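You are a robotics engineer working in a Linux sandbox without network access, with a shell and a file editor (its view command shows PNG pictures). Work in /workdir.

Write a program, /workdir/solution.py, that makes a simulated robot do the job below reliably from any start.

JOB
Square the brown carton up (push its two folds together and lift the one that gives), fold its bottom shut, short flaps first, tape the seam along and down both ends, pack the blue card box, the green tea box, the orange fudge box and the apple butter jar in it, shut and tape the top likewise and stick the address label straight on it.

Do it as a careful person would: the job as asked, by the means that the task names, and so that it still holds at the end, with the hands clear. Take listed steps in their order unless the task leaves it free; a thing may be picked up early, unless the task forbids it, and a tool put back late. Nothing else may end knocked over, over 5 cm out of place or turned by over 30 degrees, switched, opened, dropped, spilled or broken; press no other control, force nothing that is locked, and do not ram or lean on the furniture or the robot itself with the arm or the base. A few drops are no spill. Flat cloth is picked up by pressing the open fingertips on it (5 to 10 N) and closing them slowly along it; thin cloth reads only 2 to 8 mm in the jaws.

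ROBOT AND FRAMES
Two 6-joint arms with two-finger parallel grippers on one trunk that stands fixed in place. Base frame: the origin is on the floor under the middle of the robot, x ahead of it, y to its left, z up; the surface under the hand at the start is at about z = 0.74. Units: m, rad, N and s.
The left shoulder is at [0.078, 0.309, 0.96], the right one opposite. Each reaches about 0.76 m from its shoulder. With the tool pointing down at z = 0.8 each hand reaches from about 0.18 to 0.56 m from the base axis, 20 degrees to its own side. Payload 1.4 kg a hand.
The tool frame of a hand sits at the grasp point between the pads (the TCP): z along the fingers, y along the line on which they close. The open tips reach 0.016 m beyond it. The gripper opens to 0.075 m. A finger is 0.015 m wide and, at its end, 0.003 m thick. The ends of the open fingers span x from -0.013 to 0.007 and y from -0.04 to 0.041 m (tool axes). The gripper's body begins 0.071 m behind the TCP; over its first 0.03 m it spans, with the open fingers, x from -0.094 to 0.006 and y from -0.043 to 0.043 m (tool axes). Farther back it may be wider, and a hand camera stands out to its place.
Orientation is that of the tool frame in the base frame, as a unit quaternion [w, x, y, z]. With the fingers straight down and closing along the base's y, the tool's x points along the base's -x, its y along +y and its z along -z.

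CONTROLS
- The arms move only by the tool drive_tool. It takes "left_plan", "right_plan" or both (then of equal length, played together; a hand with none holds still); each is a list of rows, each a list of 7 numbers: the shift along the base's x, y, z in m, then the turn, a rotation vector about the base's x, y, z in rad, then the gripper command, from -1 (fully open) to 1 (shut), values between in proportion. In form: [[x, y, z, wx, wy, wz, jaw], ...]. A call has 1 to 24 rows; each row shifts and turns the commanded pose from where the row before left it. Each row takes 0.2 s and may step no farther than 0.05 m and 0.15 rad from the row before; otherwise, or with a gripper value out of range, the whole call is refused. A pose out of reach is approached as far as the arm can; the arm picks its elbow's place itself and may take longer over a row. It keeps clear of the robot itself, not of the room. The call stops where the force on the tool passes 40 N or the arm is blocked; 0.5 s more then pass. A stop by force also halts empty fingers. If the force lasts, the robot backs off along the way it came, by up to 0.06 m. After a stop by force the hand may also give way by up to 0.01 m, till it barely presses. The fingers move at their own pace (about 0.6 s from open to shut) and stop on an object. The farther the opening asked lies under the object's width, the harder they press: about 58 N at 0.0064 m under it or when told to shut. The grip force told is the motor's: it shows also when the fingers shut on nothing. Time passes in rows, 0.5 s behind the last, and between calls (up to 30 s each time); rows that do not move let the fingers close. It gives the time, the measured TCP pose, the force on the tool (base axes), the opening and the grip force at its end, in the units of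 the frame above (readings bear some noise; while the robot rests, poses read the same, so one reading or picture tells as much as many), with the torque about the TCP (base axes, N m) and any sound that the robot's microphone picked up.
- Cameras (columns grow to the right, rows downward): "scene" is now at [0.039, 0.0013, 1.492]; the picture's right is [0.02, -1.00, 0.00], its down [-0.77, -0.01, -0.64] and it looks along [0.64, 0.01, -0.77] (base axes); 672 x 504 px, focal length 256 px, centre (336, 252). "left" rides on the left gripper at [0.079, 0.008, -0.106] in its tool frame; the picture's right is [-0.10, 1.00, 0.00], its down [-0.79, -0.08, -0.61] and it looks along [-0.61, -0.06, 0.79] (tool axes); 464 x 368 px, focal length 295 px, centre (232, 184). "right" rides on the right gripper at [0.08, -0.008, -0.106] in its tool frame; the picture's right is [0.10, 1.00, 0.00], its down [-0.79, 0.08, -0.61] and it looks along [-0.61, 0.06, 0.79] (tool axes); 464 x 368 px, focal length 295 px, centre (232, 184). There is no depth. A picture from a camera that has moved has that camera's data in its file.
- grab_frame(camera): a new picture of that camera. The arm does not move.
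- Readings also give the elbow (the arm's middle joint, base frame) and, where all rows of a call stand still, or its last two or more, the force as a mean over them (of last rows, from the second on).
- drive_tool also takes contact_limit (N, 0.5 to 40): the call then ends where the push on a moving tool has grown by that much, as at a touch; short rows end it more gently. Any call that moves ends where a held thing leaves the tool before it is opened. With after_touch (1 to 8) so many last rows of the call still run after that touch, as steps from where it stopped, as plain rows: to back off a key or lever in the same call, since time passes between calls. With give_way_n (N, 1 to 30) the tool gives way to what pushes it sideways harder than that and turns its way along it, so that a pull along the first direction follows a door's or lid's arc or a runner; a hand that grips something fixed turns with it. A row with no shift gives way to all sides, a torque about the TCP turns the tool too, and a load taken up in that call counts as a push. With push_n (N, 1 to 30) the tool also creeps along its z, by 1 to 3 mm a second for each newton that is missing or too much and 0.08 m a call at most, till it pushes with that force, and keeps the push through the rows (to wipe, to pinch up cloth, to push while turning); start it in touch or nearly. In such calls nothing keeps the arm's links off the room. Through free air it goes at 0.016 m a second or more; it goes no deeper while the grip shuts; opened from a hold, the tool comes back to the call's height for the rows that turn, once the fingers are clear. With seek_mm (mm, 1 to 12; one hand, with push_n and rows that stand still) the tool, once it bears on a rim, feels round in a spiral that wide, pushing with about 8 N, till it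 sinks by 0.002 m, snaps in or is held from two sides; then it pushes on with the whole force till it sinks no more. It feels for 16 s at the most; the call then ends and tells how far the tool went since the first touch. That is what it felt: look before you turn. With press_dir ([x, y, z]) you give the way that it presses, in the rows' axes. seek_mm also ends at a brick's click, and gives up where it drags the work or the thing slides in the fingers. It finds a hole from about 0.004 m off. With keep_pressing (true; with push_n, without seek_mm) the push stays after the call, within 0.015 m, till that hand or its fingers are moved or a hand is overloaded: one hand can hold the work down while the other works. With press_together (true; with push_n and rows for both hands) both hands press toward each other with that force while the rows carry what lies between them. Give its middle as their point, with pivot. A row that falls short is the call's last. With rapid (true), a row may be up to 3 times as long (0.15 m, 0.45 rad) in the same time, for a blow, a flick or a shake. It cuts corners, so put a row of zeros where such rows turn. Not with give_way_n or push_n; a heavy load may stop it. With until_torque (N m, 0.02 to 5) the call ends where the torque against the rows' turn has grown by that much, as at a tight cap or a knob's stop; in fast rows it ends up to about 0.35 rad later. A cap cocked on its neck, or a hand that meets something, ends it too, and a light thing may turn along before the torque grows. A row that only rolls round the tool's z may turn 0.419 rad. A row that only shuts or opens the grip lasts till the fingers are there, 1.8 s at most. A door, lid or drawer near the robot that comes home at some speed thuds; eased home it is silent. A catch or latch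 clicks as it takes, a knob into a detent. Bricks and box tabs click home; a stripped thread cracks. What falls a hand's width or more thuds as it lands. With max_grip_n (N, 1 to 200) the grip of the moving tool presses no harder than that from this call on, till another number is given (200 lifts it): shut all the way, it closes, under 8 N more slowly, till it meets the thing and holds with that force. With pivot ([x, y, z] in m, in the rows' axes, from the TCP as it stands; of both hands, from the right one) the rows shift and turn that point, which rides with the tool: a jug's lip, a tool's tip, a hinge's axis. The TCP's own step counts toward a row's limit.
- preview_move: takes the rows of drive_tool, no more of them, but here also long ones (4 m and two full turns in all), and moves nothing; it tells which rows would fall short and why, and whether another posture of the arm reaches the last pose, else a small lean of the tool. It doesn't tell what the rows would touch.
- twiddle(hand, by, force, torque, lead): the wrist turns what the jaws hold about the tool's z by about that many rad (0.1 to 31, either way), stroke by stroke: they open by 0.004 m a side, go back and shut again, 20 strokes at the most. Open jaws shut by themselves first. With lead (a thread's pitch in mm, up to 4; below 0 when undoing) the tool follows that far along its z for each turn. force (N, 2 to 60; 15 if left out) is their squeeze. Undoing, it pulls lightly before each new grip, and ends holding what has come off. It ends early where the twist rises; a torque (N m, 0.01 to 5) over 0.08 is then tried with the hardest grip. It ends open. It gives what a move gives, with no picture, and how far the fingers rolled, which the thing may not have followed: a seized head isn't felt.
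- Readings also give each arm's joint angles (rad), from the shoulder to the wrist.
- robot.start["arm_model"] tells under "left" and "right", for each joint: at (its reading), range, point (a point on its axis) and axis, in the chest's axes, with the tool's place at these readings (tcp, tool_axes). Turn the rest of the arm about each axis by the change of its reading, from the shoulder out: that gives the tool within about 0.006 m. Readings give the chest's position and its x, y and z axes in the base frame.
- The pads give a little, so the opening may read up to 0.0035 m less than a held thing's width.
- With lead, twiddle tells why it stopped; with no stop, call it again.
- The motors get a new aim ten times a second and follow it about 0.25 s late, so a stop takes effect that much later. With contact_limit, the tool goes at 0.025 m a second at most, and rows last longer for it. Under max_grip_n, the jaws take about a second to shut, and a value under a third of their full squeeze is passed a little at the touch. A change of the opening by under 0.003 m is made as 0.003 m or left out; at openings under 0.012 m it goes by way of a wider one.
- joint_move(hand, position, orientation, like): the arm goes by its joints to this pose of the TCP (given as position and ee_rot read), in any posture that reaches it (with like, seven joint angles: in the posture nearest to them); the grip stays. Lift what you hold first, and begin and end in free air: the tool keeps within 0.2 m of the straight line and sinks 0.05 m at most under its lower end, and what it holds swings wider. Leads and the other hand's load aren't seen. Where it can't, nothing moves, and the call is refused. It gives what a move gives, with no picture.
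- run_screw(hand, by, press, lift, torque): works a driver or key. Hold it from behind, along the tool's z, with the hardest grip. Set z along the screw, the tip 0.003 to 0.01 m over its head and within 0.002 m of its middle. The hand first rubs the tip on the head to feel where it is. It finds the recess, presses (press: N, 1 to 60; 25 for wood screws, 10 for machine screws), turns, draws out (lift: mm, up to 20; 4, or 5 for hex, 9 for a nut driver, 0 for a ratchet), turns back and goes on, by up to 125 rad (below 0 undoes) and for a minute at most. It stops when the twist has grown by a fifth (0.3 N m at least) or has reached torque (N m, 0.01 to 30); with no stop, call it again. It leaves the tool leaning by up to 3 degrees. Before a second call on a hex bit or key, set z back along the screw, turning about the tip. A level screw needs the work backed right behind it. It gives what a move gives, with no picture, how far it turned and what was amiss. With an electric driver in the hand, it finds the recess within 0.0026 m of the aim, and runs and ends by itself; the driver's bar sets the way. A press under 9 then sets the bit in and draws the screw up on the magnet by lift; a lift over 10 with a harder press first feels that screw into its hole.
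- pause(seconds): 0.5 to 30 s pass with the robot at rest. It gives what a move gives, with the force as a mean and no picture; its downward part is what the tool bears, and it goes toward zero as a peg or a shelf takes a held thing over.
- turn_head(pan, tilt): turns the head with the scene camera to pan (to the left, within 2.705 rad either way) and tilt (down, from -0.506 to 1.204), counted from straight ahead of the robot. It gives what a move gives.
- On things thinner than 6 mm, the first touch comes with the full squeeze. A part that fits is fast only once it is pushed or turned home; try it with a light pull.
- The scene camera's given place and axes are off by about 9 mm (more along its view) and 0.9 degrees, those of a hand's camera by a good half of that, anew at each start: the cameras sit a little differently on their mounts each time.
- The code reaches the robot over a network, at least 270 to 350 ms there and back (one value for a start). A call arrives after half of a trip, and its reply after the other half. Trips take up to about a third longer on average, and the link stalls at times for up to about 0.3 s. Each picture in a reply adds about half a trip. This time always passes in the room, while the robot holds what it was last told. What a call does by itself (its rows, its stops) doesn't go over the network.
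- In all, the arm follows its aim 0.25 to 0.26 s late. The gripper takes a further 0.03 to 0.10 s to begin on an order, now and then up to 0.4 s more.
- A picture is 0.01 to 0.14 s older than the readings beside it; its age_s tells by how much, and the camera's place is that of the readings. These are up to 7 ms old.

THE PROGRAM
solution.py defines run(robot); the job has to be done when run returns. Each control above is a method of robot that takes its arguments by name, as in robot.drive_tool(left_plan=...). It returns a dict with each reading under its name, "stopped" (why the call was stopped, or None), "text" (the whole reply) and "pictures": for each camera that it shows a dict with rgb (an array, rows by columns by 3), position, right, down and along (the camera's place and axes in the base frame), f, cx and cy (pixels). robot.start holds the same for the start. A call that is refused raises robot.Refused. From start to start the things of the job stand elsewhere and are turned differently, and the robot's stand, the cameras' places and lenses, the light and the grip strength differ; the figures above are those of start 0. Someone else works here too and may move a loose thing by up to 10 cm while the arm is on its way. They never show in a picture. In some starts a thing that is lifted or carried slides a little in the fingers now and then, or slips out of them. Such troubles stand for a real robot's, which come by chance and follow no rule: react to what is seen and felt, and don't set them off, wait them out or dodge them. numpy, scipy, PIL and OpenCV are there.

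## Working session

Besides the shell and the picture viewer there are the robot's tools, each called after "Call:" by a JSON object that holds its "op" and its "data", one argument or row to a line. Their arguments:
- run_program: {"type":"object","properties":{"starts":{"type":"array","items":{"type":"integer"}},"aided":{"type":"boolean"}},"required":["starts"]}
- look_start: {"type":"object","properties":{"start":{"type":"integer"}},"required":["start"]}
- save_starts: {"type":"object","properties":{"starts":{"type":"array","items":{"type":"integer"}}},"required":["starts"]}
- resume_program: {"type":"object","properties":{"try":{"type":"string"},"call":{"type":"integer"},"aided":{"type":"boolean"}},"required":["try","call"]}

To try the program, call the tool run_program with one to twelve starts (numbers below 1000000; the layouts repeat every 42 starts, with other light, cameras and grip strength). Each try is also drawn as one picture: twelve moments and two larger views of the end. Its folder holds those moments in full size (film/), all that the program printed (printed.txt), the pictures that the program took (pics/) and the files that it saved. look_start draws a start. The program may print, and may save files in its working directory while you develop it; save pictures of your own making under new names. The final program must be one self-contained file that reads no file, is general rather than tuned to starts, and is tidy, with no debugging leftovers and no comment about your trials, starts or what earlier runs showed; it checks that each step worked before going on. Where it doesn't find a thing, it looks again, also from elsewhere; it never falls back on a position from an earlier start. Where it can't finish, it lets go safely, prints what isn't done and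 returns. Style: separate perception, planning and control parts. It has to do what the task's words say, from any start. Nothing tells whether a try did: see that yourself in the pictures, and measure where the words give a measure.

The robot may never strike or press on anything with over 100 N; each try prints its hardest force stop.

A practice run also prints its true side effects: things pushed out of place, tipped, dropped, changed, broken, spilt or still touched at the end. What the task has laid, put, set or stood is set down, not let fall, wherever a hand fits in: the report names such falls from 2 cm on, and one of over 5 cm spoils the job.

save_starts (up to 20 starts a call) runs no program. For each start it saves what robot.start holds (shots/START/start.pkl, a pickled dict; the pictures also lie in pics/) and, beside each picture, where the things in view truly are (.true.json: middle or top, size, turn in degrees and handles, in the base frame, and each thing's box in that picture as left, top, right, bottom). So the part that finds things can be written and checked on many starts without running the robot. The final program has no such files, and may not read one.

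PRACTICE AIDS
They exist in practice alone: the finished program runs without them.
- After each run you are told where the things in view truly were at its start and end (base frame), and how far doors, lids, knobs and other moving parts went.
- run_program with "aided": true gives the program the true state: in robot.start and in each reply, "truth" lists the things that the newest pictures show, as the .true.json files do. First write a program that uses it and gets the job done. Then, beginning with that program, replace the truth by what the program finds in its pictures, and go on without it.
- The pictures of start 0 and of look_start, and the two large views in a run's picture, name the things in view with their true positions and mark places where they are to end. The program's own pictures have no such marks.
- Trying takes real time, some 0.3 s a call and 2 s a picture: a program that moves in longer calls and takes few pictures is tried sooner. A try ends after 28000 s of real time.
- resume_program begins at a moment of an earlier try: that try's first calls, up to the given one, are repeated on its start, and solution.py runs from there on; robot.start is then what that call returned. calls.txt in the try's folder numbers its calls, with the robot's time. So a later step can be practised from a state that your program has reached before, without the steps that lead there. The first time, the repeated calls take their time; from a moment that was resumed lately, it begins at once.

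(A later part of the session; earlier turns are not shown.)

```bash
cd /workdir && cat > t_lee.py <<'E'
import core as c, dv, numpy as np, pickle, sys, glob
from core import *
OK=[];BAD=[]
for d in sorted(glob.glob('runs/09[5-9]_start*')+glob.glob('runs/1[01]?_start*')):
    try: K=[k for k in pickle.load(open(d+'/calls.pkl','rb')) if k[1]=='drive_tool']
    except Exception: continue
    if not K: continue
    for a in ARMS:
        for k in K:
            x,rad=a.balls(dv.joints(k[2],a),k[2][a.name+'_finger_gap'],ideal=True); D=np.minimum(PLATFORM.distance(x),TRUNK.distance(x))-rad
            t=k[2].get('text','')
            if "meet the robot's body" in t and a.name+' hand out' in t: i=np.argsort(D)[:3]; print(d[5:],k[0],a.name[0],[(int(j),int(D[j]*1000),np.int32(x[j]*1000).tolist()) for j in i])
            elif D.min()<.014: OK.append((d[5:],k[0],a.name[0],D,x))
for j in range(47):
    r=sorted([(int(o[3][j]*1000),o[0],o[1],np.int32(o[4][j]*1000).tolist()) for o in OK if o[3][j]<.012]); seen={}
    for x in r: seen.setdefault(x[1],x)
    if r: print(j,len(seen),[(x[0],x[1][-3:],x[3]) for x in list(seen.values())[:5]])
E
OMP_NUM_THREADS=1 python t_lee.py
```

```text
6 1 [(6, 't78', [178, -60, 876])]
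10 1 [(3, 't78', [176, -55, 876])]
18 1 [(0, 't78', [172, -52, 896])]
22 2 [(10, 't44', [179, -169, 903]), (10, 't78', [181, -18, 897])]
24 2 [(0, '105', [177, -126, 897]), (10, 't71', [187, 68, 850])]
26 5 [(0, '105', [172, -148, 890]), (3, 't44', [173, -135, 902]), (8, '109', [158, -113, 913]), (9, 't71', [181, 45, 845]), (10, 't52', [176, -162, 908])]
30 1 [(11, 't72', [189, 92, 870])]
35 2 [(10, 't79', [105, -38, 1141]), (11, '104', [106, -67, 1123])]
36 3 [(5, 't50', [129, 90, 1130]), (8, 't49', [128, 99, 1141]), (11, 't52', [137, 87, 1125])]
```

```bash
cd /workdir && grep -c "robot's body" runs/{09[5-9],1[01]?}_start*/log.txt 2>/dev/null | grep -v ":0"; grep -h "robot's body" runs/*_start{44,71,52,78,49,50}/printed.txt 2>/dev/null | cut -c1-160
```

```text
runs/095_start47/log.txt:1
runs/098_start59/log.txt:2
runs/098_start62/log.txt:2
runs/100_start69/log.txt:1
runs/106_start78/log.txt:2
runs/109_start100/log.txt:1
runs/109_start96/log.txt:2
runs/110_start105/log.txt:5
@565 ["right hand out of reach, approached as far as the arm can: row 3 (row 3: the arm would meet the robot's body; short by 0.006 m and 0.0 rad)"]
@575 ["right hand out of reach, approached as far as the arm can: row 3 (row 3: the arm would meet the robot's body; short by 0.008 m and 0.0 rad)"]
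@168 ["left hand out of reach, approached as far as the arm can: row 3 (row 3: the arm would meet the robot's body; short by 0.01 m and 0.035 rad)"]
@184 ["left hand out of reach, approached as far as the arm can: row 4 (row 4: the arm would meet the robot's body; short by 0.015 m and 0.035 rad)"]
@231 ["left hand out of reach, approached as far as the arm can: row 1 (row 1: the arm would meet the robot's body; short by 0.014 m and 0.035 rad)"]
```

```bash
cd /workdir && grep -n CAMERA_BALL src/*.py *.py | grep -v "^core\|^solution" ; python - <<'E'
from ed import *
sub('20',"CAMERA_BALL = len(HAND) - 3\n","CAMERA_BALL, RAIL_BALLS = len(HAND) - 3, slice(len(HAND) - 7, len(HAND) - 5)\n")
sub('20',"        radii[CAMERA_BALL] += 0.012\n","        radii[CAMERA_BALL] += 0.012\n        radii[RAIL_BALLS] += 0.008\n")
sub('80',"TRIES = 8","TRIES = 12")
E
cat src/75_eye.py; grep -n "class Setback" -A8 src/10_geometry.py
```

```text
src/20_robot.py:27:CAMERA_BALL = len(HAND) - 3
src/20_robot.py:136:        radii[CAMERA_BALL] += 0.012
class Eye:
    """Takes the pictures and keeps the scene up to date."""

    HEAD = ((0, 1.05), (-0.4, 0.95), (0.4, 0.95))

    def __init__(self, driver):
        self.driver = driver
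        self.calibration = Calibration()
        self.scene = self.head = self.latest = None
        self.doubted = {}
        self.whites = {'scene': [], 'left': [], 'right': []}

    def picture(self, camera):
        return self.driver.call('grab_frame', camera=camera)['pictures'][camera]

    def balanced(self, name, camera, picture):
        """A view whose colours go by the table's in all pictures of the named camera so far."""
        rgb = np.asarray(picture['rgb'])
        self.whites[name].append(table_colour(camera, rgb))
        return View(camera, rgb, np.median(self.whites[name], 0))

    def view(self, head=HEAD[0]):
        """A new view by the scene camera, in which the robot counts as not seen."""
        if head != self.head:
            self.driver.call('turn_head', pan=head[0], tilt=head[1])
            self.head = head
        picture = self.picture('scene')
        self.mount = Camera.of(picture)
        view = self.latest = self.balanced('scene', self.calibration.camera(self.mount), picture)
        view.hidden |= view.mask([PLATFORM.corners()], 2)
        for arm in ARMS:
            view.hide(*arm.balls(self.driver.joints(arm), self.driver.gap(arm)))
        return view

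    def hand_view(self, arm):
        picture = self.picture(arm.name)
        camera, read, true = Camera.of(picture), self.driver.read_pose(arm), self.driver.pose(arm)
        camera = replace(camera, origin=true.place(read.local(camera.origin)), axes=true.axes @ read.axes.T @ camera.axes)
        view = self.balanced(arm.name, camera, picture)
        centres, radii = arm.balls(self.driver.joints(arm), self.driver.gap(arm))
        view.hide(centres[:len(HAND) - 5], radii[:len(HAND) - 5] - 0.004)
        return view

    def find(self, name, finder, view):
        """What the finder finds in the given view or, failing that, in new ones."""
        for head in (None, *self.HEAD):
            if thing := finder(self.view(head) if head else view):
                return thing
        raise Setback(f'the {name} is not to be seen')

    def calibrate(self):
        """Show each fingertip to the scene camera in the postures that tell most."""
        driver, calibration, empty = self.driver, self.calibration, self.view()
        table = self.find('table', find_table, empty)
        leaflet = self.leaflet(table, empty)[0]
        room = Room([table.frame.box((0, -0.7, 0), (0.7, 0.7, 0.075)), *leaflet.boxes()], [])
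        empty.hidden |= ~empty.mask(table.hulls())
        for arm in ARMS:
            postures, seen = showing_postures(arm, empty, room.beside(driver.here(other(arm)))), 0
            while seen < 8 and len(postures):
                joints = postures[np.linalg.det(calibration.doubt(self.mount, arm, postures)).argmax()]
                postures = postures[length(postures - joints) > 0.4]
                driver.travel(posture(arm, joints), room)
                view, sighting = self.view(), (self.mount, arm, driver.joints(arm))
                reach = int(3.5 * np.sqrt(calibration.doubt(*sighting).diagonal().max())) + 2
                if (pixel := find_fingertip(view, empty, driver.pose(arm), reach)) is not None:
                    calibration.add(pixel, *sighting)
                    seen += 1
            driver.travel(posture(arm, Arm.PARKED), room)

    def survey(self):
        view = self.view()
        table = self.find('table', find_table, view)
        scene = self.scene = Scene(table, *self.leaflet(table, view))
        scene.feeder = self.thing(Feeder(0, 0, 0), view)
        scene.gun = self.thing(Gun(0, 0, 0), view)
        for good in GOODS:
            scene.goods[good.name] = self.thing(good, view)
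        self.carton([Carton(0.45, -0.15, 0)], view=view)
        return scene

    def leaflet(self, table, view=None):
        """The leaflet, and the points on it that look like card."""
        leaflet = self.find('leaflet', lambda view: find_leaflet(view, table), view or self.view())
        return leaflet, brown_print(self.latest, leaflet)

    def thing(self, thing, view=None):
        """Where a good, the feeder or the gun is now."""
        return self.find(thing.name, lambda view: find_thing(view, self.scene, thing), view or self.view())

    def carton(self, shapes, view=None, **free):
        self.scene.carton = self.find('carton', lambda view: find_carton(view, self.scene, shapes, free),
                                      view or self.view())
        return self.scene.carton

    def confirm(self, thing, arm=None):
        """Make sure, with the hands at it, that a thing has not been moved, and tell how far off it seems.

        This goes by a hand's camera if one is named. A doubt is not raised again about a thing that a
        clear look has since found at the same place.
        """
        view, most = (self.hand_view(arm), 0.018) if arm else (self.view(), 0.014)
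        seen, before = find_again(view, self.scene, thing), self.doubted.pop(thing.name, None)
        moved = not seen or length(seen.points() - thing.points()).max() > most
        if moved and not (before and before.apart(thing) < 0.005):
            self.doubted[thing.name] = thing
            raise Setback(f'the {thing.name} seems to have been moved')
        return (seen or thing).frame.origin - thing.frame.origin

    def gun_grasp(self, before):
        """The right tool's frame in that of the gun that it holds."""
        gun = find_held_gun(self.view(), before, HeldGun(self.driver.pose(RIGHT), GUN_GRASP))
        if not gun:
            raise Setback('the tape gun is not to be seen in the hand')
        return gun.grasp


20:class Setback(Exception):
21-    """A step did not go as it should; it may be tried again."""
22-
23-
24-class Shortfall(Setback):
25-    """The robot has left out part of a move, as out of reach or too near to itself."""
26-
27-
28-# ======================================================================================
```

```bash
cd /workdir && sed -n 195,294p src/30_things.py
```

```text
    hand: Frame
    meant: Frame
    slid: float = 0.0
    tipped: float = 0.0

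    @property
    def grasp(self):
        """The tool's frame in the gun's."""
        return Frame(self.meant.origin - V(self.slid, 0, 0), Ry(-self.tipped) @ self.meant.axes)

    def hulls(self):
        """Handle, roll, plate, and the tape from the roll to the roller."""
        roller, roll = disc(0.013, 0.005, 0.053), Gun.ROLL + disc(0.053, 0.005, 0.053)
        plate = np.vstack([disc(0.013, 0), Gun.ROLL + disc(0.03, 0)])
        parts = Gun(0, 0, 0).handle().corners() - TABLE_Z * UP, roll, plate, np.vstack([roller, roll[3::16]])
        return [self.hand.place(self.grasp.local(part)) for part in parts]

    def holes(self):
        return []


@dataclass(frozen=True)
class Carton(Thing):
    """The carton, lying on a long wall or standing on one end, with its frame on the table.

    The lead end faces the robot or is up. Flap angles count inward from straight on; those of the
    lead end are, as it stands, the near, right, far and left flap's.
    """
    standing: bool = False
    shear: float = 2.0                  # angle between the walls: 0 flat, 90 square
    near: float = 0.0
    right: float = 0.0
    far: float = 0.0
    left: float = 0.0
    tail_shut: bool = False

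    name = 'carton'
    LONG, WIDE, WALL, FLAP, CARD = 0.2234, 0.1634, 0.101, 0.08, 0.0035

    @property
    def rim(self):
        """Frame in the middle of the upper flaps' hinges, as the carton stands."""
        return self.frame.child(V(0, 0, self.WALL + (0.002 if self.tail_shut else self.FLAP + 0.001)))

    def panels(self):
        """The four corners of each wall, then of each lead flap, then of each open tail flap."""
        slant = self.WIDE * V(sind(self.shear), -cosd(self.shear), 0)
        first = V(0, self.LONG / 2, 0) - (slant / 2 if self.standing else 0)
        ring = first + np.array([NIL, V(0, -self.LONG, 0), V(0, -self.LONG, 0) + slant, slant])
        start, end = ring, np.roll(ring, -1, 0)
        inward = np.cross(UP, end - start) / length(end - start)[:, None]
        angles = V(self.near, self.right, self.far, self.left)[:, None]
        sunk = V(0, 0.004, 0, 0.004)[:, None] * UP
        reach = self.FLAP * (cosd(angles) * UP + sind(angles) * inward)

        def strip(low, high):
            return np.stack([start + low, end + low, end + high, start + high], 1)
        quads = [strip(-self.WALL * UP, NIL), strip(-sunk, reach - sunk)]
        if not self.tail_shut:
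            quads.append(strip(-self.WALL * UP, sunk - (self.WALL + self.FLAP) * UP))
        if self.standing:
            return self.rim.place(np.concatenate(quads))
        return self.frame.child(V(-self.WALL / 2, 0, self.CARD), Ry(-90)).place(np.concatenate(quads))

    def mouth(self):
        """The outer corners of the lead flaps."""
        return self.panels()[4:8, 2:].reshape(-1, 3)

    def hulls(self):
        panels = self.panels()
        return [*panels, panels[:4, 0] if self.tail_shut else panels[8:, 2]]

    def boxes(self):
        boxes = []
        for a, b, _, d in self.panels():
            u, v = (b - a) / length(b - a), (d - a) / length(d - a)
            boxes.append(Box((b + d) / 2, np.c_[u, v, np.cross(u, v)],
                             V(length(b - a), length(d - a), self.CARD) / 2))
        return boxes


@dataclass
class Scene:
    """What is known to be where."""
    table: Table
    leaflet: Leaflet
    brown_print: np.ndarray             # points of the leaflet that could be taken for the carton
    feeder: Feeder = None
    gun: Gun = None
    carton: Carton = None
    goods: dict = field(default_factory=dict)

    def things(self, *without):
        things = [self.leaflet, self.feeder, self.gun, self.carton, *self.goods.values()]
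        return [thing for thing in things if thing and not any(thing is out for out in without)]

    def room(self, *without):
        return Room([box for thing in self.things(*without) for box in thing.boxes()], self.table.boxes())
```

```bash
cd /workdir && python - <<'E'
from ed import *
sub('60','''def plan_tumble(carton, tube, room):''','''def plan_shifting(carton, target, room):
    """Slide the carton, with its near and short flaps bent in, by its upper near corners."""
    frames = carton.toward(target, np.linspace(0, 1, 5))
    corners = frames.child(carton.frame.local(carton.rim.at(0.022 - Carton.WIDE / 2, 0, -0.014)))
    return plan_ends(corners, room) + sweep(room, frames.place(carton.frame.local(carton.points())[:, None]))


def plan_tumble(carton, tube, room):''')
sub('80','''    def fold(self, place):
''','''    def realign(self):
        """Bring a half shut carton back to its place if it cannot be sealed where it has got to."""
        carton, room = self.scene.carton, self.room(self.scene.carton)
        place = self.places.upright if carton.tail_shut else self.places.upturned
        if (carton.near >= 45 and is_feasible(plan_shifting, carton, place, room)
                and not is_feasible(plan_sealing, place.moved_to(carton), self.scene.table, room)):
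            self.clamp(plan_shifting(carton, place, room))
            self.scene.carton = carton.moved_to(place)
            self.look()

    def fold(self, place):
''')
sub('80','''                             if getattr(carton, name) == self.HALF_FOLDED])
''','''                             if getattr(carton, name) == self.HALF_FOLDED])
        self.realign()
''')
sub('80','''            else:
                self.hold_flaps(scene.carton)
''','''            else:
                self.realign()
                self.hold_flaps(scene.carton)
''')
sub('80',"target = replace(carton, x=target.x, y=target.y, yaw=target.yaw)","target = carton.moved_to(target)")
sub('30','''    def toward(self, other, shares):''','''    def moved_to(self, other):
        return replace(self, x=other.x, y=other.y, yaw=other.yaw)

    def toward(self, other, shares):''')
E
python build.py e_job.py 110_start132 "fold the bottom" ORACLE=False TRIES=4 "STOP='lay it on its side'"
```

```text
resume 110_start132 call 218 136366
```

Call:
{"op": "resume_program", "data": {
  "try": "110_start132",
  "call": 218,
  "aided": true
}}

```text
start 132: the program ran to its end; ended at 685 s after 102 calls; force stops 0; side effects: none; picture: runs/111_start132/film.png
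truly, at the start (base frame, m): brown carton middle [0.42, -0.267, 0.742], turned -98.0 degrees; blue card box middle [0.307, -0.066, 0.75], turned 102.0 degrees; brown carton inside top [0.376, -0.261, 0.823], turned -98.0 degrees; green tea box middle [0.253, 0.177, 0.759], turned 96.0 degrees; orange fudge box middle [0.351, 0.217, 0.755], turned 136.0 degrees; apple butter jar middle [0.337, 0.037, 0.764], turned -178.0 degrees; address label middle [0.466, 0.014, 0.815], turned -90.0 degrees; brown carton left bottom flap middle [0.338, -0.226, 0.748], turned to 0.0 degrees (shut 90.0, open 0.0); brown carton front bottom flap middle [0.33, -0.255, 0.742], turned to 0.0 degrees (shut 90.0, open 0.0); brown carton back bottom flap middle [0.308, -0.414, 0.751], turned to 0.0 degrees (shut 90.0, open 0.0); brown carton left wall middle [0.424, -0.238, 0.748], turned to 2.0 degrees (shut 90.0, open 0.0); label feeder middle [0.492, 0.014, 0.777], turned -90.0 degrees; brown carton back wall middle [0.399, -0.426, 0.751], turned to 178.0 degrees (shut 90.0, open 0.0); brown carton left top flap middle [0.511, -0.249, 0.748], turned to 0.0 degrees (shut 90.0, open 0.0); brown carton front top flap middle [0.511, -0.28, 0.742], turned to 0.0 degrees (shut 90.0, open 0.0); brown carton back top flap middle [0.489, -0.438, 0.751], turned to 0.0 degrees (shut 90.0, open 0.0)
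truly, at the end (base frame, m): brown carton middle [0.389, -0.26, 0.871], turned -50.0 degrees; blue card box middle [0.467, 0.162, 0.75], turned 103.0 degrees; brown carton inside top [0.452, -0.207, 0.916], turned -50.0 degrees; green tea box middle [0.253, 0.177, 0.759], turned 96.0 degrees; orange fudge box middle [0.351, 0.217, 0.755], turned 136.0 degrees; apple butter jar middle [0.327, 0.062, 0.764], turned -178.0 degrees; address label middle [0.466, 0.014, 0.815], turned -90.0 degrees
truly, parts that move: brown carton left bottom flap turns from 90 (shut) to 0 (open) degrees: 0 at the start, 0 to 114.4 on the way, 88.6 at the end; brown carton front bottom flap turns from 90 (shut) to 0 (open) degrees: 0 at the start, -0.2 to 84.2 on the way, 43.4 at the end; brown carton back bottom flap turns from 90 (shut) to 0 (open) degrees: 0 at the start, -2.4 to 2.5 on the way, -1 at the end; brown carton left wall turns from 90 (shut) to 0 (open) degrees: 2 at the start, 2 to 135 on the way, 87.6 at the end; brown carton back wall turns from 90 (shut) to 0 (open) degrees: 178 at the start, 45 to 178 on the way, 92.4 at the end; brown carton left top flap turns from 90 (shut) to 0 (open) degrees: 0 at the start, 0 to 0 on the way, -0 at the end; brown carton front top flap turns from 90 (shut) to 0 (open) degrees: 0 at the start, -0.2 to 1.4 on the way, -0.2 at the end; brown carton back top flap turns from 90 (shut) to 0 (open) degrees: 0 at the start, 0 to 3.6 on the way, 2 at the end
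@306 Trying to fold the bottom shut: the left hand has no room for the move.
@312 Trying to fold the bottom shut: the left hand has no room for the move.
@315 Trying to fold the bottom shut: the left hand has no room for the move.
@318 Trying to fold the bottom shut: the left hand has no room for the move.
@320 Not done: fold the bottom shut; tape the bottom; lay it on its side; stand it upright; pack the blue card box; pack the green tea box; pack the orange fudge box; pack the apple butter jar; fold the top shut; tape the top; stick the label on; put the tape gun back.
```

```bash
cd /workdir && tail -8 runs/111_start132/log.txt | cut -c1-80; cat > t_132.py <<'E'
import dv,sys,why,core
from core import *
job=dv.check('110_start132','fold the bottom'); S=job.scene; P=job.places.upturned; why.on()
for x,y,w in ((.452,-.207,40),(.436,-.206,44)):
    c=replace(S.carton,x=x,y=y,yaw=w,shear=90,near=53,left=90,right=90); room=S.room(S.carton); print(x,y,w)
    try: core.plan_shifting(c,P,room)
    except Setback as e: print(e)
    try: core.plan_sealing(P.moved_to(c),S.table,room)
    except Setback as e: print(e)
E
OMP_NUM_THREADS=1 python t_132.py
```

```text
Trying to fold the bottom shut: the left hand has no room for the move.
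 C 452 -207 40 up s90 [53 90 0 90]  ~ -1,-1,0 
Trying to fold the bottom shut: the left hand has no room for the move.
 C 452 -207 40 up s90 [53 90 0 90]  ~ -1,-1,0 
Trying to fold the bottom shut: the left hand has no room for the move.
 C 452 -207 40 up s90 [53 90 0 90]  ~ -1,-1,0 
Trying to fold the bottom shut: the left hand has no room for the move.
Not done: fold the bottom shut; tape the bottom; lay it on its side; stand it up
0.452 -0.207 40
left variant [35.  0.] of 24 own 0.0 margin 0.39 (ph 0) phase 0 key 2 0.073 ('fix', 1) link3
right no reach: best variant 15 phase 0 key 0 margin -0.02 [-0.5  0.7  1.2  1.6  0.4 -1.6]
the right hand has no reach for the move
right variant [25. -0.] of 7 own 0.4 margin 0.14 (ph 0) phase 2 key 3 0.015 ('touch', 5) [-0.   0.  -0.1]
left variant [ 0. 70.] of 6 own 0.0 margin 0.97 (ph 2) phase 2 key 0 0.019 ('touch', 4) [-0.  -0.  -0.1]
right variant [45. 20. 18. 50.] of 2 own 2.2 margin 0.09 (ph 0) phase 2 key 5 0.006 ('touch', 6) [-0.1 -0.  -0.1]
right variant [-10.  33.] of 6 own 0.7 margin 0.10 (ph 0) phase 1 key 9 0.037 ('arm', 0) [ 0. -0.  0.]
right variant [-20.  33.] of 3 own 2.8 margin 0.24 (ph 0) phase 1 key 9 0.029 ('touch', 1) [-0.  0. -0.]
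left variant [-30. -56.] of 12 own 2.7 margin 0.72 (ph 0) phase 2 key 0 0.005 ('arm', 0) [-0.1 -0.  -0.1]
the left hand has no room for the move
0.436 -0.206 44
left variant [35.  0.] of 22 own 0.0 margin 0.29 (ph 0) phase 0 key 2 0.066 ('fix', 1) link3
right no reach: best variant 15 phase 0 key 0 margin -0.16 [-0.5  0.7  1.1  1.7  0.5 -1.8]
the right hand has no reach for the move
right variant [25. -0.] of 7 own 0.4 margin 0.14 (ph 0) phase 2 key 3 0.015 ('touch', 5) [-0.   0.  -0.1]
left variant [ 0. 70.] of 6 own 0.0 margin 0.93 (ph 0) phase 2 key 0 0.019 ('touch', 4) [-0.  -0.  -0.1]
right no reach: best variant 53 phase 0 key 0 margin 0.02 [-0.2  0.6  0.9  1.5  0.7 -2. ]
the right hand has no reach for the move
```

```bash
cd /workdir && sed -n 1,91p src/60_scripts.py; cat > t_marg2.py <<'E'
from t_places import *
S=scene(int(sys.argv[1])); S.leaflet=replace(S.leaflet,x=max(S.leaflet.x,min(.64,S.leaflet.x+.036))); loose=[S.carton,S.gun,*S.goods.values()]; room=S.room(*loose)
def t(c):
    try: o='%.0f'%cheapest([(0,Carton(x,min(y,c.y+y+.12),w,shear=90,tail_shut=True)) for x in (.45,.48) for y in (-.12,-.16) for w in (0,15)],lambda tube:plan_tumble(c,tube,room))[1].cost
    except Setback as e: o='X'
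    return o+('s' if is_feasible(plan_shifting,c,replace(c,yaw=36),room) else '')
Y=range(22,63,4); print('          ',*['%4d'%w for w in Y])
for x,y in ((.435,-.11),(.465,-.13),(.42,-.13),(.435,-.17),(.45,-.19),(.45,-.21)): print('%.2f %.2f'%(x,y),*['%4s'%t(Carton(x,y,w,standing=True,shear=90,**SHUT)) for w in Y])
E
OMP_NUM_THREADS=1 python t_marg2.py 1
```

```text
# ======================================================================================
# Planning: the moves of each step
# ======================================================================================

UNKNOWN_ROOM = Room([BASE.box((0.1, -1, 0), (1.2, 1, 0.83)), BASE.box((0.56, -0.6, 0), (1.2, 0.1, 1.02))], [])


def posture(arm, joints):
    return Path(arm, *arm.chain(joints)[:2], spot=NIL)


def showing_postures(arm, view, room):
    """Postures in which the shut fingers' tip is seen, clear of the arm, against a plain ground."""
    random = np.random.default_rng(0)
    tips = random.uniform((0.24, -0.2, 0.86), (0.52, 0.42, 1.0), (12000, 3)) * (1, arm.side, 1) + (0, -0.1, 0)
    turns = Rotation.random(len(tips), random).as_matrix()
    joints, margin = arm.solve(tips - turns @ TIP, turns)
    fine = (margin > 0.15) & (turns[:, 2, 2] < 0) & view.plain()[view.pixels(tips)]
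    joints, rays = joints[fine], (view.origin - tips[fine]) / length(view.origin - tips[fine])[:, None]
    centres, radii = arm.balls(joints)
    apart = length(np.cross(centres - tips[fine, None], rays[:, None])) - radii
    return joints[(apart[:, FINGER_BALLS:].min(1) > 0.022) & (room.clearance(arm, joints) > 0.04)]


def plan_retreat(here, room):
    """A short, straight way into the open that comes no nearer to anything."""
    back, up, near, distance = choices((0, 0.5, 1), (0.2, 1), (0, 0.5), (0.06, 0.11, 0.16))
    ways = vectors(-near, 0, up) - back[..., None] * here.turns[0][:, 2]
    path = here.shifted(ways * (distance * np.linspace(0, 1, 6) / length(ways))[..., None])
    joints, margin = path.joints()
    clear = room.solid().clearance(here.arm, joints, here.gaps[0], here.held)
    costs = (0.04 * distance[:, 0] + 2 * (clear[:, 0] - clear.min(1)) + np.maximum(0.05 - clear[:, -1], 0)
             + 0.002 * np.abs(back - up + near)[:, 0] + np.maximum(0.03 - margin[:, 1:].min(1), 0))
    return path[costs.argmin(), -1:]


def tilted(lean, left=0.0, roll=0.0):
    """Tool axes: straight down, rolled, then tilted to point to the left and away from the robot."""
    return Ry(-lean) @ Rx(left) @ Rz(roll) @ DOWN


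def downward(force):
    return vectors(0, 0, -np.asarray(force))


def plan_peek(point, room):
    """The right hand's camera looks steeply down at a point, past the fingers."""
    camera, sight = V(0.08, -0.008, -0.106), V(-0.385, 0.04, 0.922)
    turns = tilted(*choices((-20, 0, 20, 40), (-20, 0, 20), range(-90, 91, 45)))
    return choose(12 * (1 + (turns @ sight)[..., 2]), (room, Path(RIGHT, point, turns, OPEN, spot=camera + 0.34 * sight)))


def plan_push(leaflet, distance, room):
    """The shut fingertips push the leaflet straight back, low down."""
    (x, y, _), lean = leaflet.frame.at(distance, 0, 0), choices((35, 50, 65))[0]
    target = replace(leaflet, x=x, y=y)
    points = Ry(leaflet.LEAN) @ V(0, 0, 0.06) + vectors(V(-0.035, -0.015, distance, distance - 0.035), 0, V(0.025, 0, 0, 0.025))

    def pushing(arm):
        path = Path(arm, points, tilted(lean)).within(leaflet.frame)
        return choose(lean / 30, (room.touching(*leaflet.boxes()), path[:, :2]), (room.touching(*target.boxes()), path[:, 2:]))
    return by_either_hand(pushing) + sweep(room, target.points())


def plan_drag(flat, target, room):
    """Slide the flat carton under a fingertip of each hand or, less exactly, under both of the right one."""
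    frames = flat.toward(target, V(0, 0, 0, 0.25, 0.5, 0.75, 1, 1, 1))
    points = frames.place(flat.frame.local(flat.points())[:, None])
    space = room.space(points).min(0)
    if space.min() < min(space[0], space[-1], 0.01) - 0.002:
        raise Setback('there is no room to slide the carton')
    above = V(0.052, 0.008, 0, 0, 0, 0, 0, 0.008, 0.052)
    heights, pressing = 0.008 + above + (above > 0) * Carton.WIDE * sind(flat.shear - 2), above == 0

    def dragging(arms):
        both = len(arms) - 1
        lean, over, roll, x, inward = choices((0, 15, 28), (0, 20 * both), V(-45, 0, 45) * both, (-0.07, -0.01, 0.05),
                                              (-0.02, 0.04))
        plan = Plan(moved=[points])
        for arm in arms:
            path = Path(arm, vectors(x, (0.15 * both - inward) * arm.side - 0.08, heights), tilted(lean, -arm.side * over, roll),
                        0 if both else OPEN, downward((7 if both else 13) * pressing)).within(frames)
            plan += choose((lean / 25) ** 2 + (over / 25) ** 2 + (roll / 100) ** 2 + 3 * abs(x) + 5 * abs(inward),
                           (room.beside(*plan), path))
        return plan
    return cheapest([(0, ARMS), (4, [RIGHT])], dragging, 1)[1]


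NUDGE = 0.008                           # how far the left fingertip pushes the carton as it finds the ledge


             22   26   30   34   38   42   46   50   54   58   62
0.43 -0.11   0s   0s   0s   0s   1s   1s   1s   1s    5    X    X
0.47 -0.13   0s   0s   0s   1s   1s   1s   1s    5    X    X    X
0.42 -0.13   0s   0s   0s   1s   1s   1s   1s   3s    X    X    X
0.43 -0.17   0s   0s   1s   1s   1s   2s    X    X    X    X    X
0.45 -0.19   0s   1s   1s   1s   1s   4s    X    X    X    X    X
0.45 -0.21   1s   1s   1s   1s   3s    X    X    X    X    X    X
```

```bash
cd /workdir && python - <<'E'
from ed import *
sub('60',"inward, lean = choices((35, 28, 42), range(-10, 61, 10))","inward, lean, askew = choices((35, 28, 42), range(-10, 61, 10), (0, -10, -20))")
sub('60',"tilted(lean, -arm.side * inward), OPEN, vectors(0, -arm.side * force, 0.13 * force),\n                              (0, arm.side * OPEN / 2, 0.014)).within(frame)",
"Rz(askew) @ tilted(lean, -arm.side * inward), OPEN,\n                              vectors(0, -arm.side * force, 0.13 * force), (0, arm.side * OPEN / 2, 0.014)).within(frame)")
sub('60',"(inward - 35) ** 2 / 100 + (lean / 70) ** 2,","(inward - 35) ** 2 / 100 + (lean / 70) ** 2 - askew / 3,")
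E
python build.py; OMP_NUM_THREADS=1 python t_marg2.py 1;  OMP_NUM_THREADS=1 python t_132.py | grep -A2 "^0\."; python build.py e_job.py 110_start132 "fold the bottom" ORACLE=False TRIES=4 "STOP='pack the blue card box'"
```

```text
             22   26   30   34   38   42   46   50   54   58   62
0.43 -0.11   0s   0s   0s   0s   1s   1s   1s   1s   5s   6s   8s
0.47 -0.13   0s   0s   0s   1s   1s   1s   1s   4s   5s   6s   9s
0.42 -0.13   0s   0s   0s   1s   1s   1s   1s   3s   5s   7s  11s
0.43 -0.17   0s   0s   1s   1s   1s   2s   4s   5s   6s  10s  12s
0.45 -0.19   0s   1s   1s   1s   1s   4s   4s   5s   8s  10s  12s
0.45 -0.21   1s   1s   1s   1s   3s   4s   5s   7s   9s  11s   16
0.452 -0.207 40
left variant [35.  0.  0.] of 72 own 0.0 margin 0.39 (ph 0) phase 0 key 2 0.073 ('fix', 1) link3
right variant [ 28.  50. -10.] of 13 own 4.3 margin 0.31 (ph 0) phase 1 key 4 0.077 ('arm', 0) [0. 0. 0.]
--
0.436 -0.206 44
left variant [35.  0.  0.] of 70 own 0.0 margin 0.29 (ph 0) phase 0 key 2 0.066 ('fix', 1) link3
right variant [ 28.  60. -10.] of 10 own 4.6 margin 0.29 (ph 0) phase 0 key 0 0.11 ('arm', 0) link12
resume 110_start132 call 218 136366
```

Call:
{"op": "resume_program", "data": {
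  "try": "110_start132",
  "call": 218,
  "aided": true
}}

```text
start 132: the program ran to its end; ended at 1113 s after 296 calls; force stops 0; side effects: none; picture: runs/112_start132/film.png
truly, at the start (base frame, m): brown carton middle [0.42, -0.267, 0.742], turned -98.0 degrees; blue card box middle [0.307, -0.066, 0.75], turned 102.0 degrees; brown carton inside top [0.376, -0.261, 0.823], turned -98.0 degrees; green tea box middle [0.253, 0.177, 0.759], turned 96.0 degrees; orange fudge box middle [0.351, 0.217, 0.755], turned 136.0 degrees; apple butter jar middle [0.337, 0.037, 0.764], turned -178.0 degrees; address label middle [0.466, 0.014, 0.815], turned -90.0 degrees; brown carton left bottom flap middle [0.338, -0.226, 0.748], turned to 0.0 degrees (shut 90.0, open 0.0); brown carton front bottom flap middle [0.33, -0.255, 0.742], turned to 0.0 degrees (shut 90.0, open 0.0); brown carton back bottom flap middle [0.308, -0.414, 0.751], turned to 0.0 degrees (shut 90.0, open 0.0); brown carton left wall middle [0.424, -0.238, 0.748], turned to 2.0 degrees (shut 90.0, open 0.0); label feeder middle [0.492, 0.014, 0.777], turned -90.0 degrees; brown carton back wall middle [0.399, -0.426, 0.751], turned to 178.0 degrees (shut 90.0, open 0.0); brown carton left top flap middle [0.511, -0.249, 0.748], turned to 0.0 degrees (shut 90.0, open 0.0); brown carton front top flap middle [0.511, -0.28, 0.742], turned to 0.0 degrees (shut 90.0, open 0.0); brown carton back top flap middle [0.489, -0.438, 0.751], turned to 0.0 degrees (shut 90.0, open 0.0)
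truly, at the end (base frame, m): brown carton middle [0.525, -0.167, 0.792], turned -55.0 degrees; blue card box middle [0.467, 0.162, 0.75], turned 103.0 degrees; brown carton inside top [0.458, -0.214, 0.748], turned -55.0 degrees; green tea box middle [0.253, 0.177, 0.759], turned 96.0 degrees; orange fudge box middle [0.351, 0.217, 0.755], turned 136.0 degrees; apple butter jar middle [0.327, 0.062, 0.764], turned -178.0 degrees; address label middle [0.466, 0.014, 0.815], turned -90.0 degrees
truly, parts that move: brown carton left bottom flap turns from 90 (shut) to 0 (open) degrees: 0 at the start, 0 to 117.8 on the way, 89.9 at the end; brown carton front bottom flap turns from 90 (shut) to 0 (open) degrees: 0 at the start, -1.4 to 90.4 on the way, 90.2 at the end; brown carton back bottom flap turns from 90 (shut) to 0 (open) degrees: 0 at the start, -1 to 90.3 on the way, 90.2 at the end; brown carton left wall turns from 90 (shut) to 0 (open) degrees: 2 at the start, 2 to 92.5 on the way, 91.5 at the end; brown carton back wall turns from 90 (shut) to 0 (open) degrees: 178 at the start, 87.5 to 178 on the way, 88.5 at the end; brown carton left top flap turns from 90 (shut) to 0 (open) degrees: 0 at the start, 0 to 1.4 on the way, 1.3 at the end; brown carton front top flap turns from 90 (shut) to 0 (open) degrees: 0 at the start, -2.1 to 3.3 on the way, 0.6 at the end; brown carton back top flap turns from 90 (shut) to 0 (open) degrees: 0 at the start, -1 to 3 on the way, 1.2 at the end
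@307 Trying to fold the bottom shut: the right hand has no reach for the move.
@330 Trying to fold the bottom shut: the left hand has no room for the move.
```

```bash
cd /workdir && cat runs/112_start132/log.txt | cut -c1-80; python build.py; (OMP_NUM_THREADS=1 python t_places.py $(seq 1 2 41) > pl_a.txt 2>&1 &) ; (OMP_NUM_THREADS=1 python t_places.py $(seq 0 2 40) > pl_b.txt 2>&1 &) ; sleep 1
```

```text
# fold the bottom shut 218 515s
 C 450 -211 35 up s88 [0 0 0 0]  ~ -3,2,1 
 C 447 -214 37 up s88 [-0 38 1 0]  ~ -1,-0,0 
 C 462 -211 45 up s92 [-1 94 -1 115] res18 ~ 8,-5,0 
 c 288 carton  -8,5,-0 res18
 C 467 -200 50 up s88 [45 94 -1 117] res23 ~ 10,-7,-1 
Trying to fold the bottom shut: the right hand has no reach for the move.
 C 476 -209 50 up s90 [53 90 0 90]  ~ 1,-2,0 
 C 451 -201 38 up s90 [53 90 0 90]  ~ 0,-3,1 
Trying to fold the bottom shut: the left hand has no room for the move.
 C 451 -201 38 up s90 [53 90 0 90]  ~ 0,-3,1 
 C 452 -210 34 up s90 [53 90 0 90]  ~ -4,3,1 
# tape the bottom 391 847s
 C 450 -208 34 up s92 [90 94 90 91]  ~ -2,1,0 
 grasp 8.0 0.0
 C 453 -209 34 up s90 [90 90 90 90]  ~ -3,4,-0 
# lay it on its side 475 1002s
 C 453 -209 34 up s90 [90 90 90 90]  ~ -3,4,-0 
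 C 473 -187 9 ly s90 [0 0 0 0]  ~ -2,3,-0 
# stand it upright 491 1060s
 C 473 -187 9 ly s90 [0 0 0 0]  ~ -2,3,-0 
 C 458 -214 35 up s90 [0 0 0 0]  ~ -4,4,-0 
```

```bash
cd /workdir && python t_call.py 112 132 255 283 | cut -c1-150; python t_pics.py 112 132 282 288
```

```text
{'blue': ('Good', (0.09, 0.058, 0.02), '468 159 102'), 'gree': ('Good', (0.1, 0.052, 0.038), '256 175 94'), 'oran': ('Good', (0.075, 0.048, 0.03), '35
255 drive l 447,-113,899 z56,-72,-39 y79,61,0 g56.4 f0 r 510,-294,970 z29,66,-69 y-93,4,-35 g0.0 f41  
256 drive l 447,-112,896 z55,-72,-40 y79,61,0 g56.5 f0 r 504,-286,967 z27,65,-70 y-94,4,-32 g0.0 f41  
257 drive l 447,-113,897 z56,-72,-40 y78,61,0 g56.4 f0 r 500,-278,964 z25,63,-72 y-95,3,-29 g0.0 f41  
258 drive l 447,-113,897 z56,-72,-40 y78,61,0 g56.5 f0 r 494,-272,958 z24,61,-75 y-96,4,-27 g0.0 f41  
259 drive l 449,-114,897 z56,-72,-39 y78,61,0 g56.5 f0 r 492,-268,950 z23,58,-77 y-96,3,-26 g0.0 f41  
260 drive l 449,-115,898 z56,-72,-39 y78,61,0 g56.4 f0 r 492,-267,946 z24,55,-79 y-96,3,-26 g0.0 f41  
261 drive l 449,-116,898 z56,-72,-38 y78,61,0 g56.5 f0 r 492,-264,938 z23,51,-82 y-96,3,-25 g0.0 f41  
262 drive l 450,-117,899 z56,-72,-38 y78,61,0 g56.4 f0 r 493,-263,932 z24,48,-84 y-96,4,-25 g0.0 f41  
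263 drive l 450,-117,900 z56,-72,-38 y78,61,0 g56.4 f0 r 493,-262,931 z24,48,-84 y-96,4,-25 g0.0 f41  
264 drive l 450,-117,899 z56,-73,-38 y79,61,0 g56.3 f0 r 493,-262,931 z24,48,-84 y-96,4,-25 g0.0 f41  
265 drive l 450,-117,899 z56,-73,-38 y79,61,0 g56.4 f0 r 493,-260,930 z23,48,-83 y-96,3,-25 g0.0 f41  
266 drive l 450,-117,899 z56,-72,-37 y78,61,0 g56.4 f0 r 494,-260,925 z23,46,-85 y-96,3,-24 g0.0 f41  
267 drive l 449,-118,899 z56,-73,-37 y78,61,0 g56.3 f0 r 494,-259,926 z23,46,-85 y-96,4,-24 g0.0 f41  
268 drive l 449,-118,899 z56,-73,-38 y79,61,0 g56.3 f0 r 493,-258,924 z23,46,-85 y-96,4,-24 g0.0 f41  
269 drive l 454,-113,898 z57,-71,-38 y77,62,0 g56.4 f0 r 499,-254,923 z24,44,-86 y-96,3,-25 g0.0 f41  
270 drive l 454,-114,898 z57,-71,-38 y78,62,0 g56.5 f1 r 493,-250,894 z18,42,-88 y-98,2,-18 g0.0 f41  
271 drive l 452,-115,898 z57,-72,-38 y78,61,0 g56.5 f0 r 472,-237,873 z7,43,-89 y-99,2,-7 g0.0 f40  
272 drive l 452,-115,898 z57,-72,-38 y78,61,0 g56.5 f0 r 474,-238,872 z7,41,-90 y-99,2,-6 g0.0 f41  
273 drive l 452,-115,898 z57,-72,-38 y78,62,0 g56.5 f0 r 486,-244,875 z10,38,-91 y-99,3,-9 g0.0 f41  
274 drive l 452,-115,898 z57,-72,-38 y78,62,0 g56.5 f0 r 494,-247,870 z10,35,-92 y-99,3,-9 g0.0 f41  
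275 drive l 451,-115,898 z57,-72,-38 y78,62,0 g56.5 f0 r 515,-268,876 z17,31,-93 y-98,4,-16 g0.0 f41  
276 drive l 451,-115,898 z57,-72,-38 y78,62,0 g56.5 f0 r 522,-271,874 z18,31,-93 y-98,3,-18 g0.0 f41  
277 drive l 451,-115,898 z57,-72,-38 y78,62,0 g56.4 f0 r 523,-270,871 z18,31,-92 y-98,4,-18 g0.0 f40  
278 drive l 451,-115,898 z57,-72,-38 y78,62,0 g56.4 f0 r 519,-269,866 z16,31,-93 y-98,3,-16 g0.0 f41  
279 drive l 451,-115,898 z57,-72,-38 y78,62,0 g56.5 f0 r 515,-269,862 z15,31,-93 y-98,3,-14 g0.0 f41  
280 pause l 451,-115,898 z57,-72,-38 y78,61,0 g56.4 f0 r 515,-269,862 z15,31,-93 y-98,3,-14 g0.0 f41  
281 drive l 451,-116,898 z57,-72,-38 y78,61,0 g56.5 f0 r 512,-267,862 z14,33,-93 y-98,4,-13 g0.0 f41  
282 drive l 449,-117,897 z55,-73,-38 y79,60,0 g56.4 f0 r 494,-263,965 z23,53,-81 y-96,3,-25 g0.0 f41  
283 drive l 449,-117,897 z55,-73,-38 y79,60,0 g56.5 f0 r 278,-571,1062 z53,-42,-72 y57,81,-5 g0.0 f41  
```

```bash
cd /workdir && cat > t_slips.py <<'E'
import core as c, dv, numpy as np, pickle, sys, glob
seen=set()
for d in sorted(glob.glob('runs/09[0-9]_start*')+glob.glob('runs/1[01]?_start*')):
    try: K=pickle.load(open(d+'/calls.pkl','rb')); ch=pickle.load(open(d+'/checks.pkl','rb'))
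    except Exception: continue
    for k in K:
        if k[1]=='drive_tool' and 'held thing' in (k[2].get('stopped') or ''):
            a='left' if 'left hand' in k[2]['stopped'] else 'right'; st=([n for n,v in ch.items() if v[0]<k[0]]+[''])[-2 if any(v[0]<k[0] for v in ch.values()) else -1]
            key=d[9:],st
            if key not in seen: print(d[5:],k[0],st[:16],a[0],np.int32(np.array(k[2][a+'_position'])*1000))
            seen.add(key)
E
OMP_NUM_THREADS=1 python t_slips.py
```

```text
095_start51 577 pack the orange  r [289  94 844]
095_start52 89 make room l [488 -52 858]
095_start52 593 pack the orange  r [317  82 841]
095_start52 1001 tape the top r [ 442 -683  836]
098_start58 516 tape the bottom r [ 415 -629  875]
098_start65 62 make room l [387  36 842]
100_start66 394 tape the bottom r [ 519 -500 1140]
100_start71 569 pack the orange  r [357  40 933]
106_start78 97 make room l [485 315 849]
106_start78 553 pack the blue ca r [222 -68 806]
106_start79 341 tape the bottom r [ 373 -668  848]
106_start79 763 tape the top r [ 379 -656  857]
106_start81 599 pack the apple b l [373 111 866]
106_start82 552 pack the green t r [314  84 846]
109_start94 583 pack the blue ca r [328  82 833]
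109_start97 81 make room l [474 -96 862]
109_start98 499 pack the green t r [ 410   36 1010]
110_start102 645 pack the blue ca r [414 147 953]
110_start102 810 pack the apple b r [388  79 966]
110_start105 707 pack the orange  r [307 105 845]
```

```bash
cd /workdir && ls runs/110_start105/film | tail -3; python - <<'E'
import cv2,glob,numpy as np
ims=[]
for s in (102,103,104,105,106,107,108,109,110,111,112,105):
    f=sorted(glob.glob(f'runs/110_start{s}/pics/*scene.png'),key=lambda p:int(p.split('/')[-1].split('_')[0]))[-1]
    im=cv2.imread(f); ims.append(cv2.resize(im[160:290,320:450] if len(ims)<11 else im[105:245,320:460],(325,325),interpolation=cv2.INTER_CUBIC))
cv2.imwrite('v/a.png',np.vstack([np.hstack(ims[i:i+4]) for i in (0,4,8)]))
E
```

```text
09_2568s.png
10_2652s.png
11_2680s.png
```

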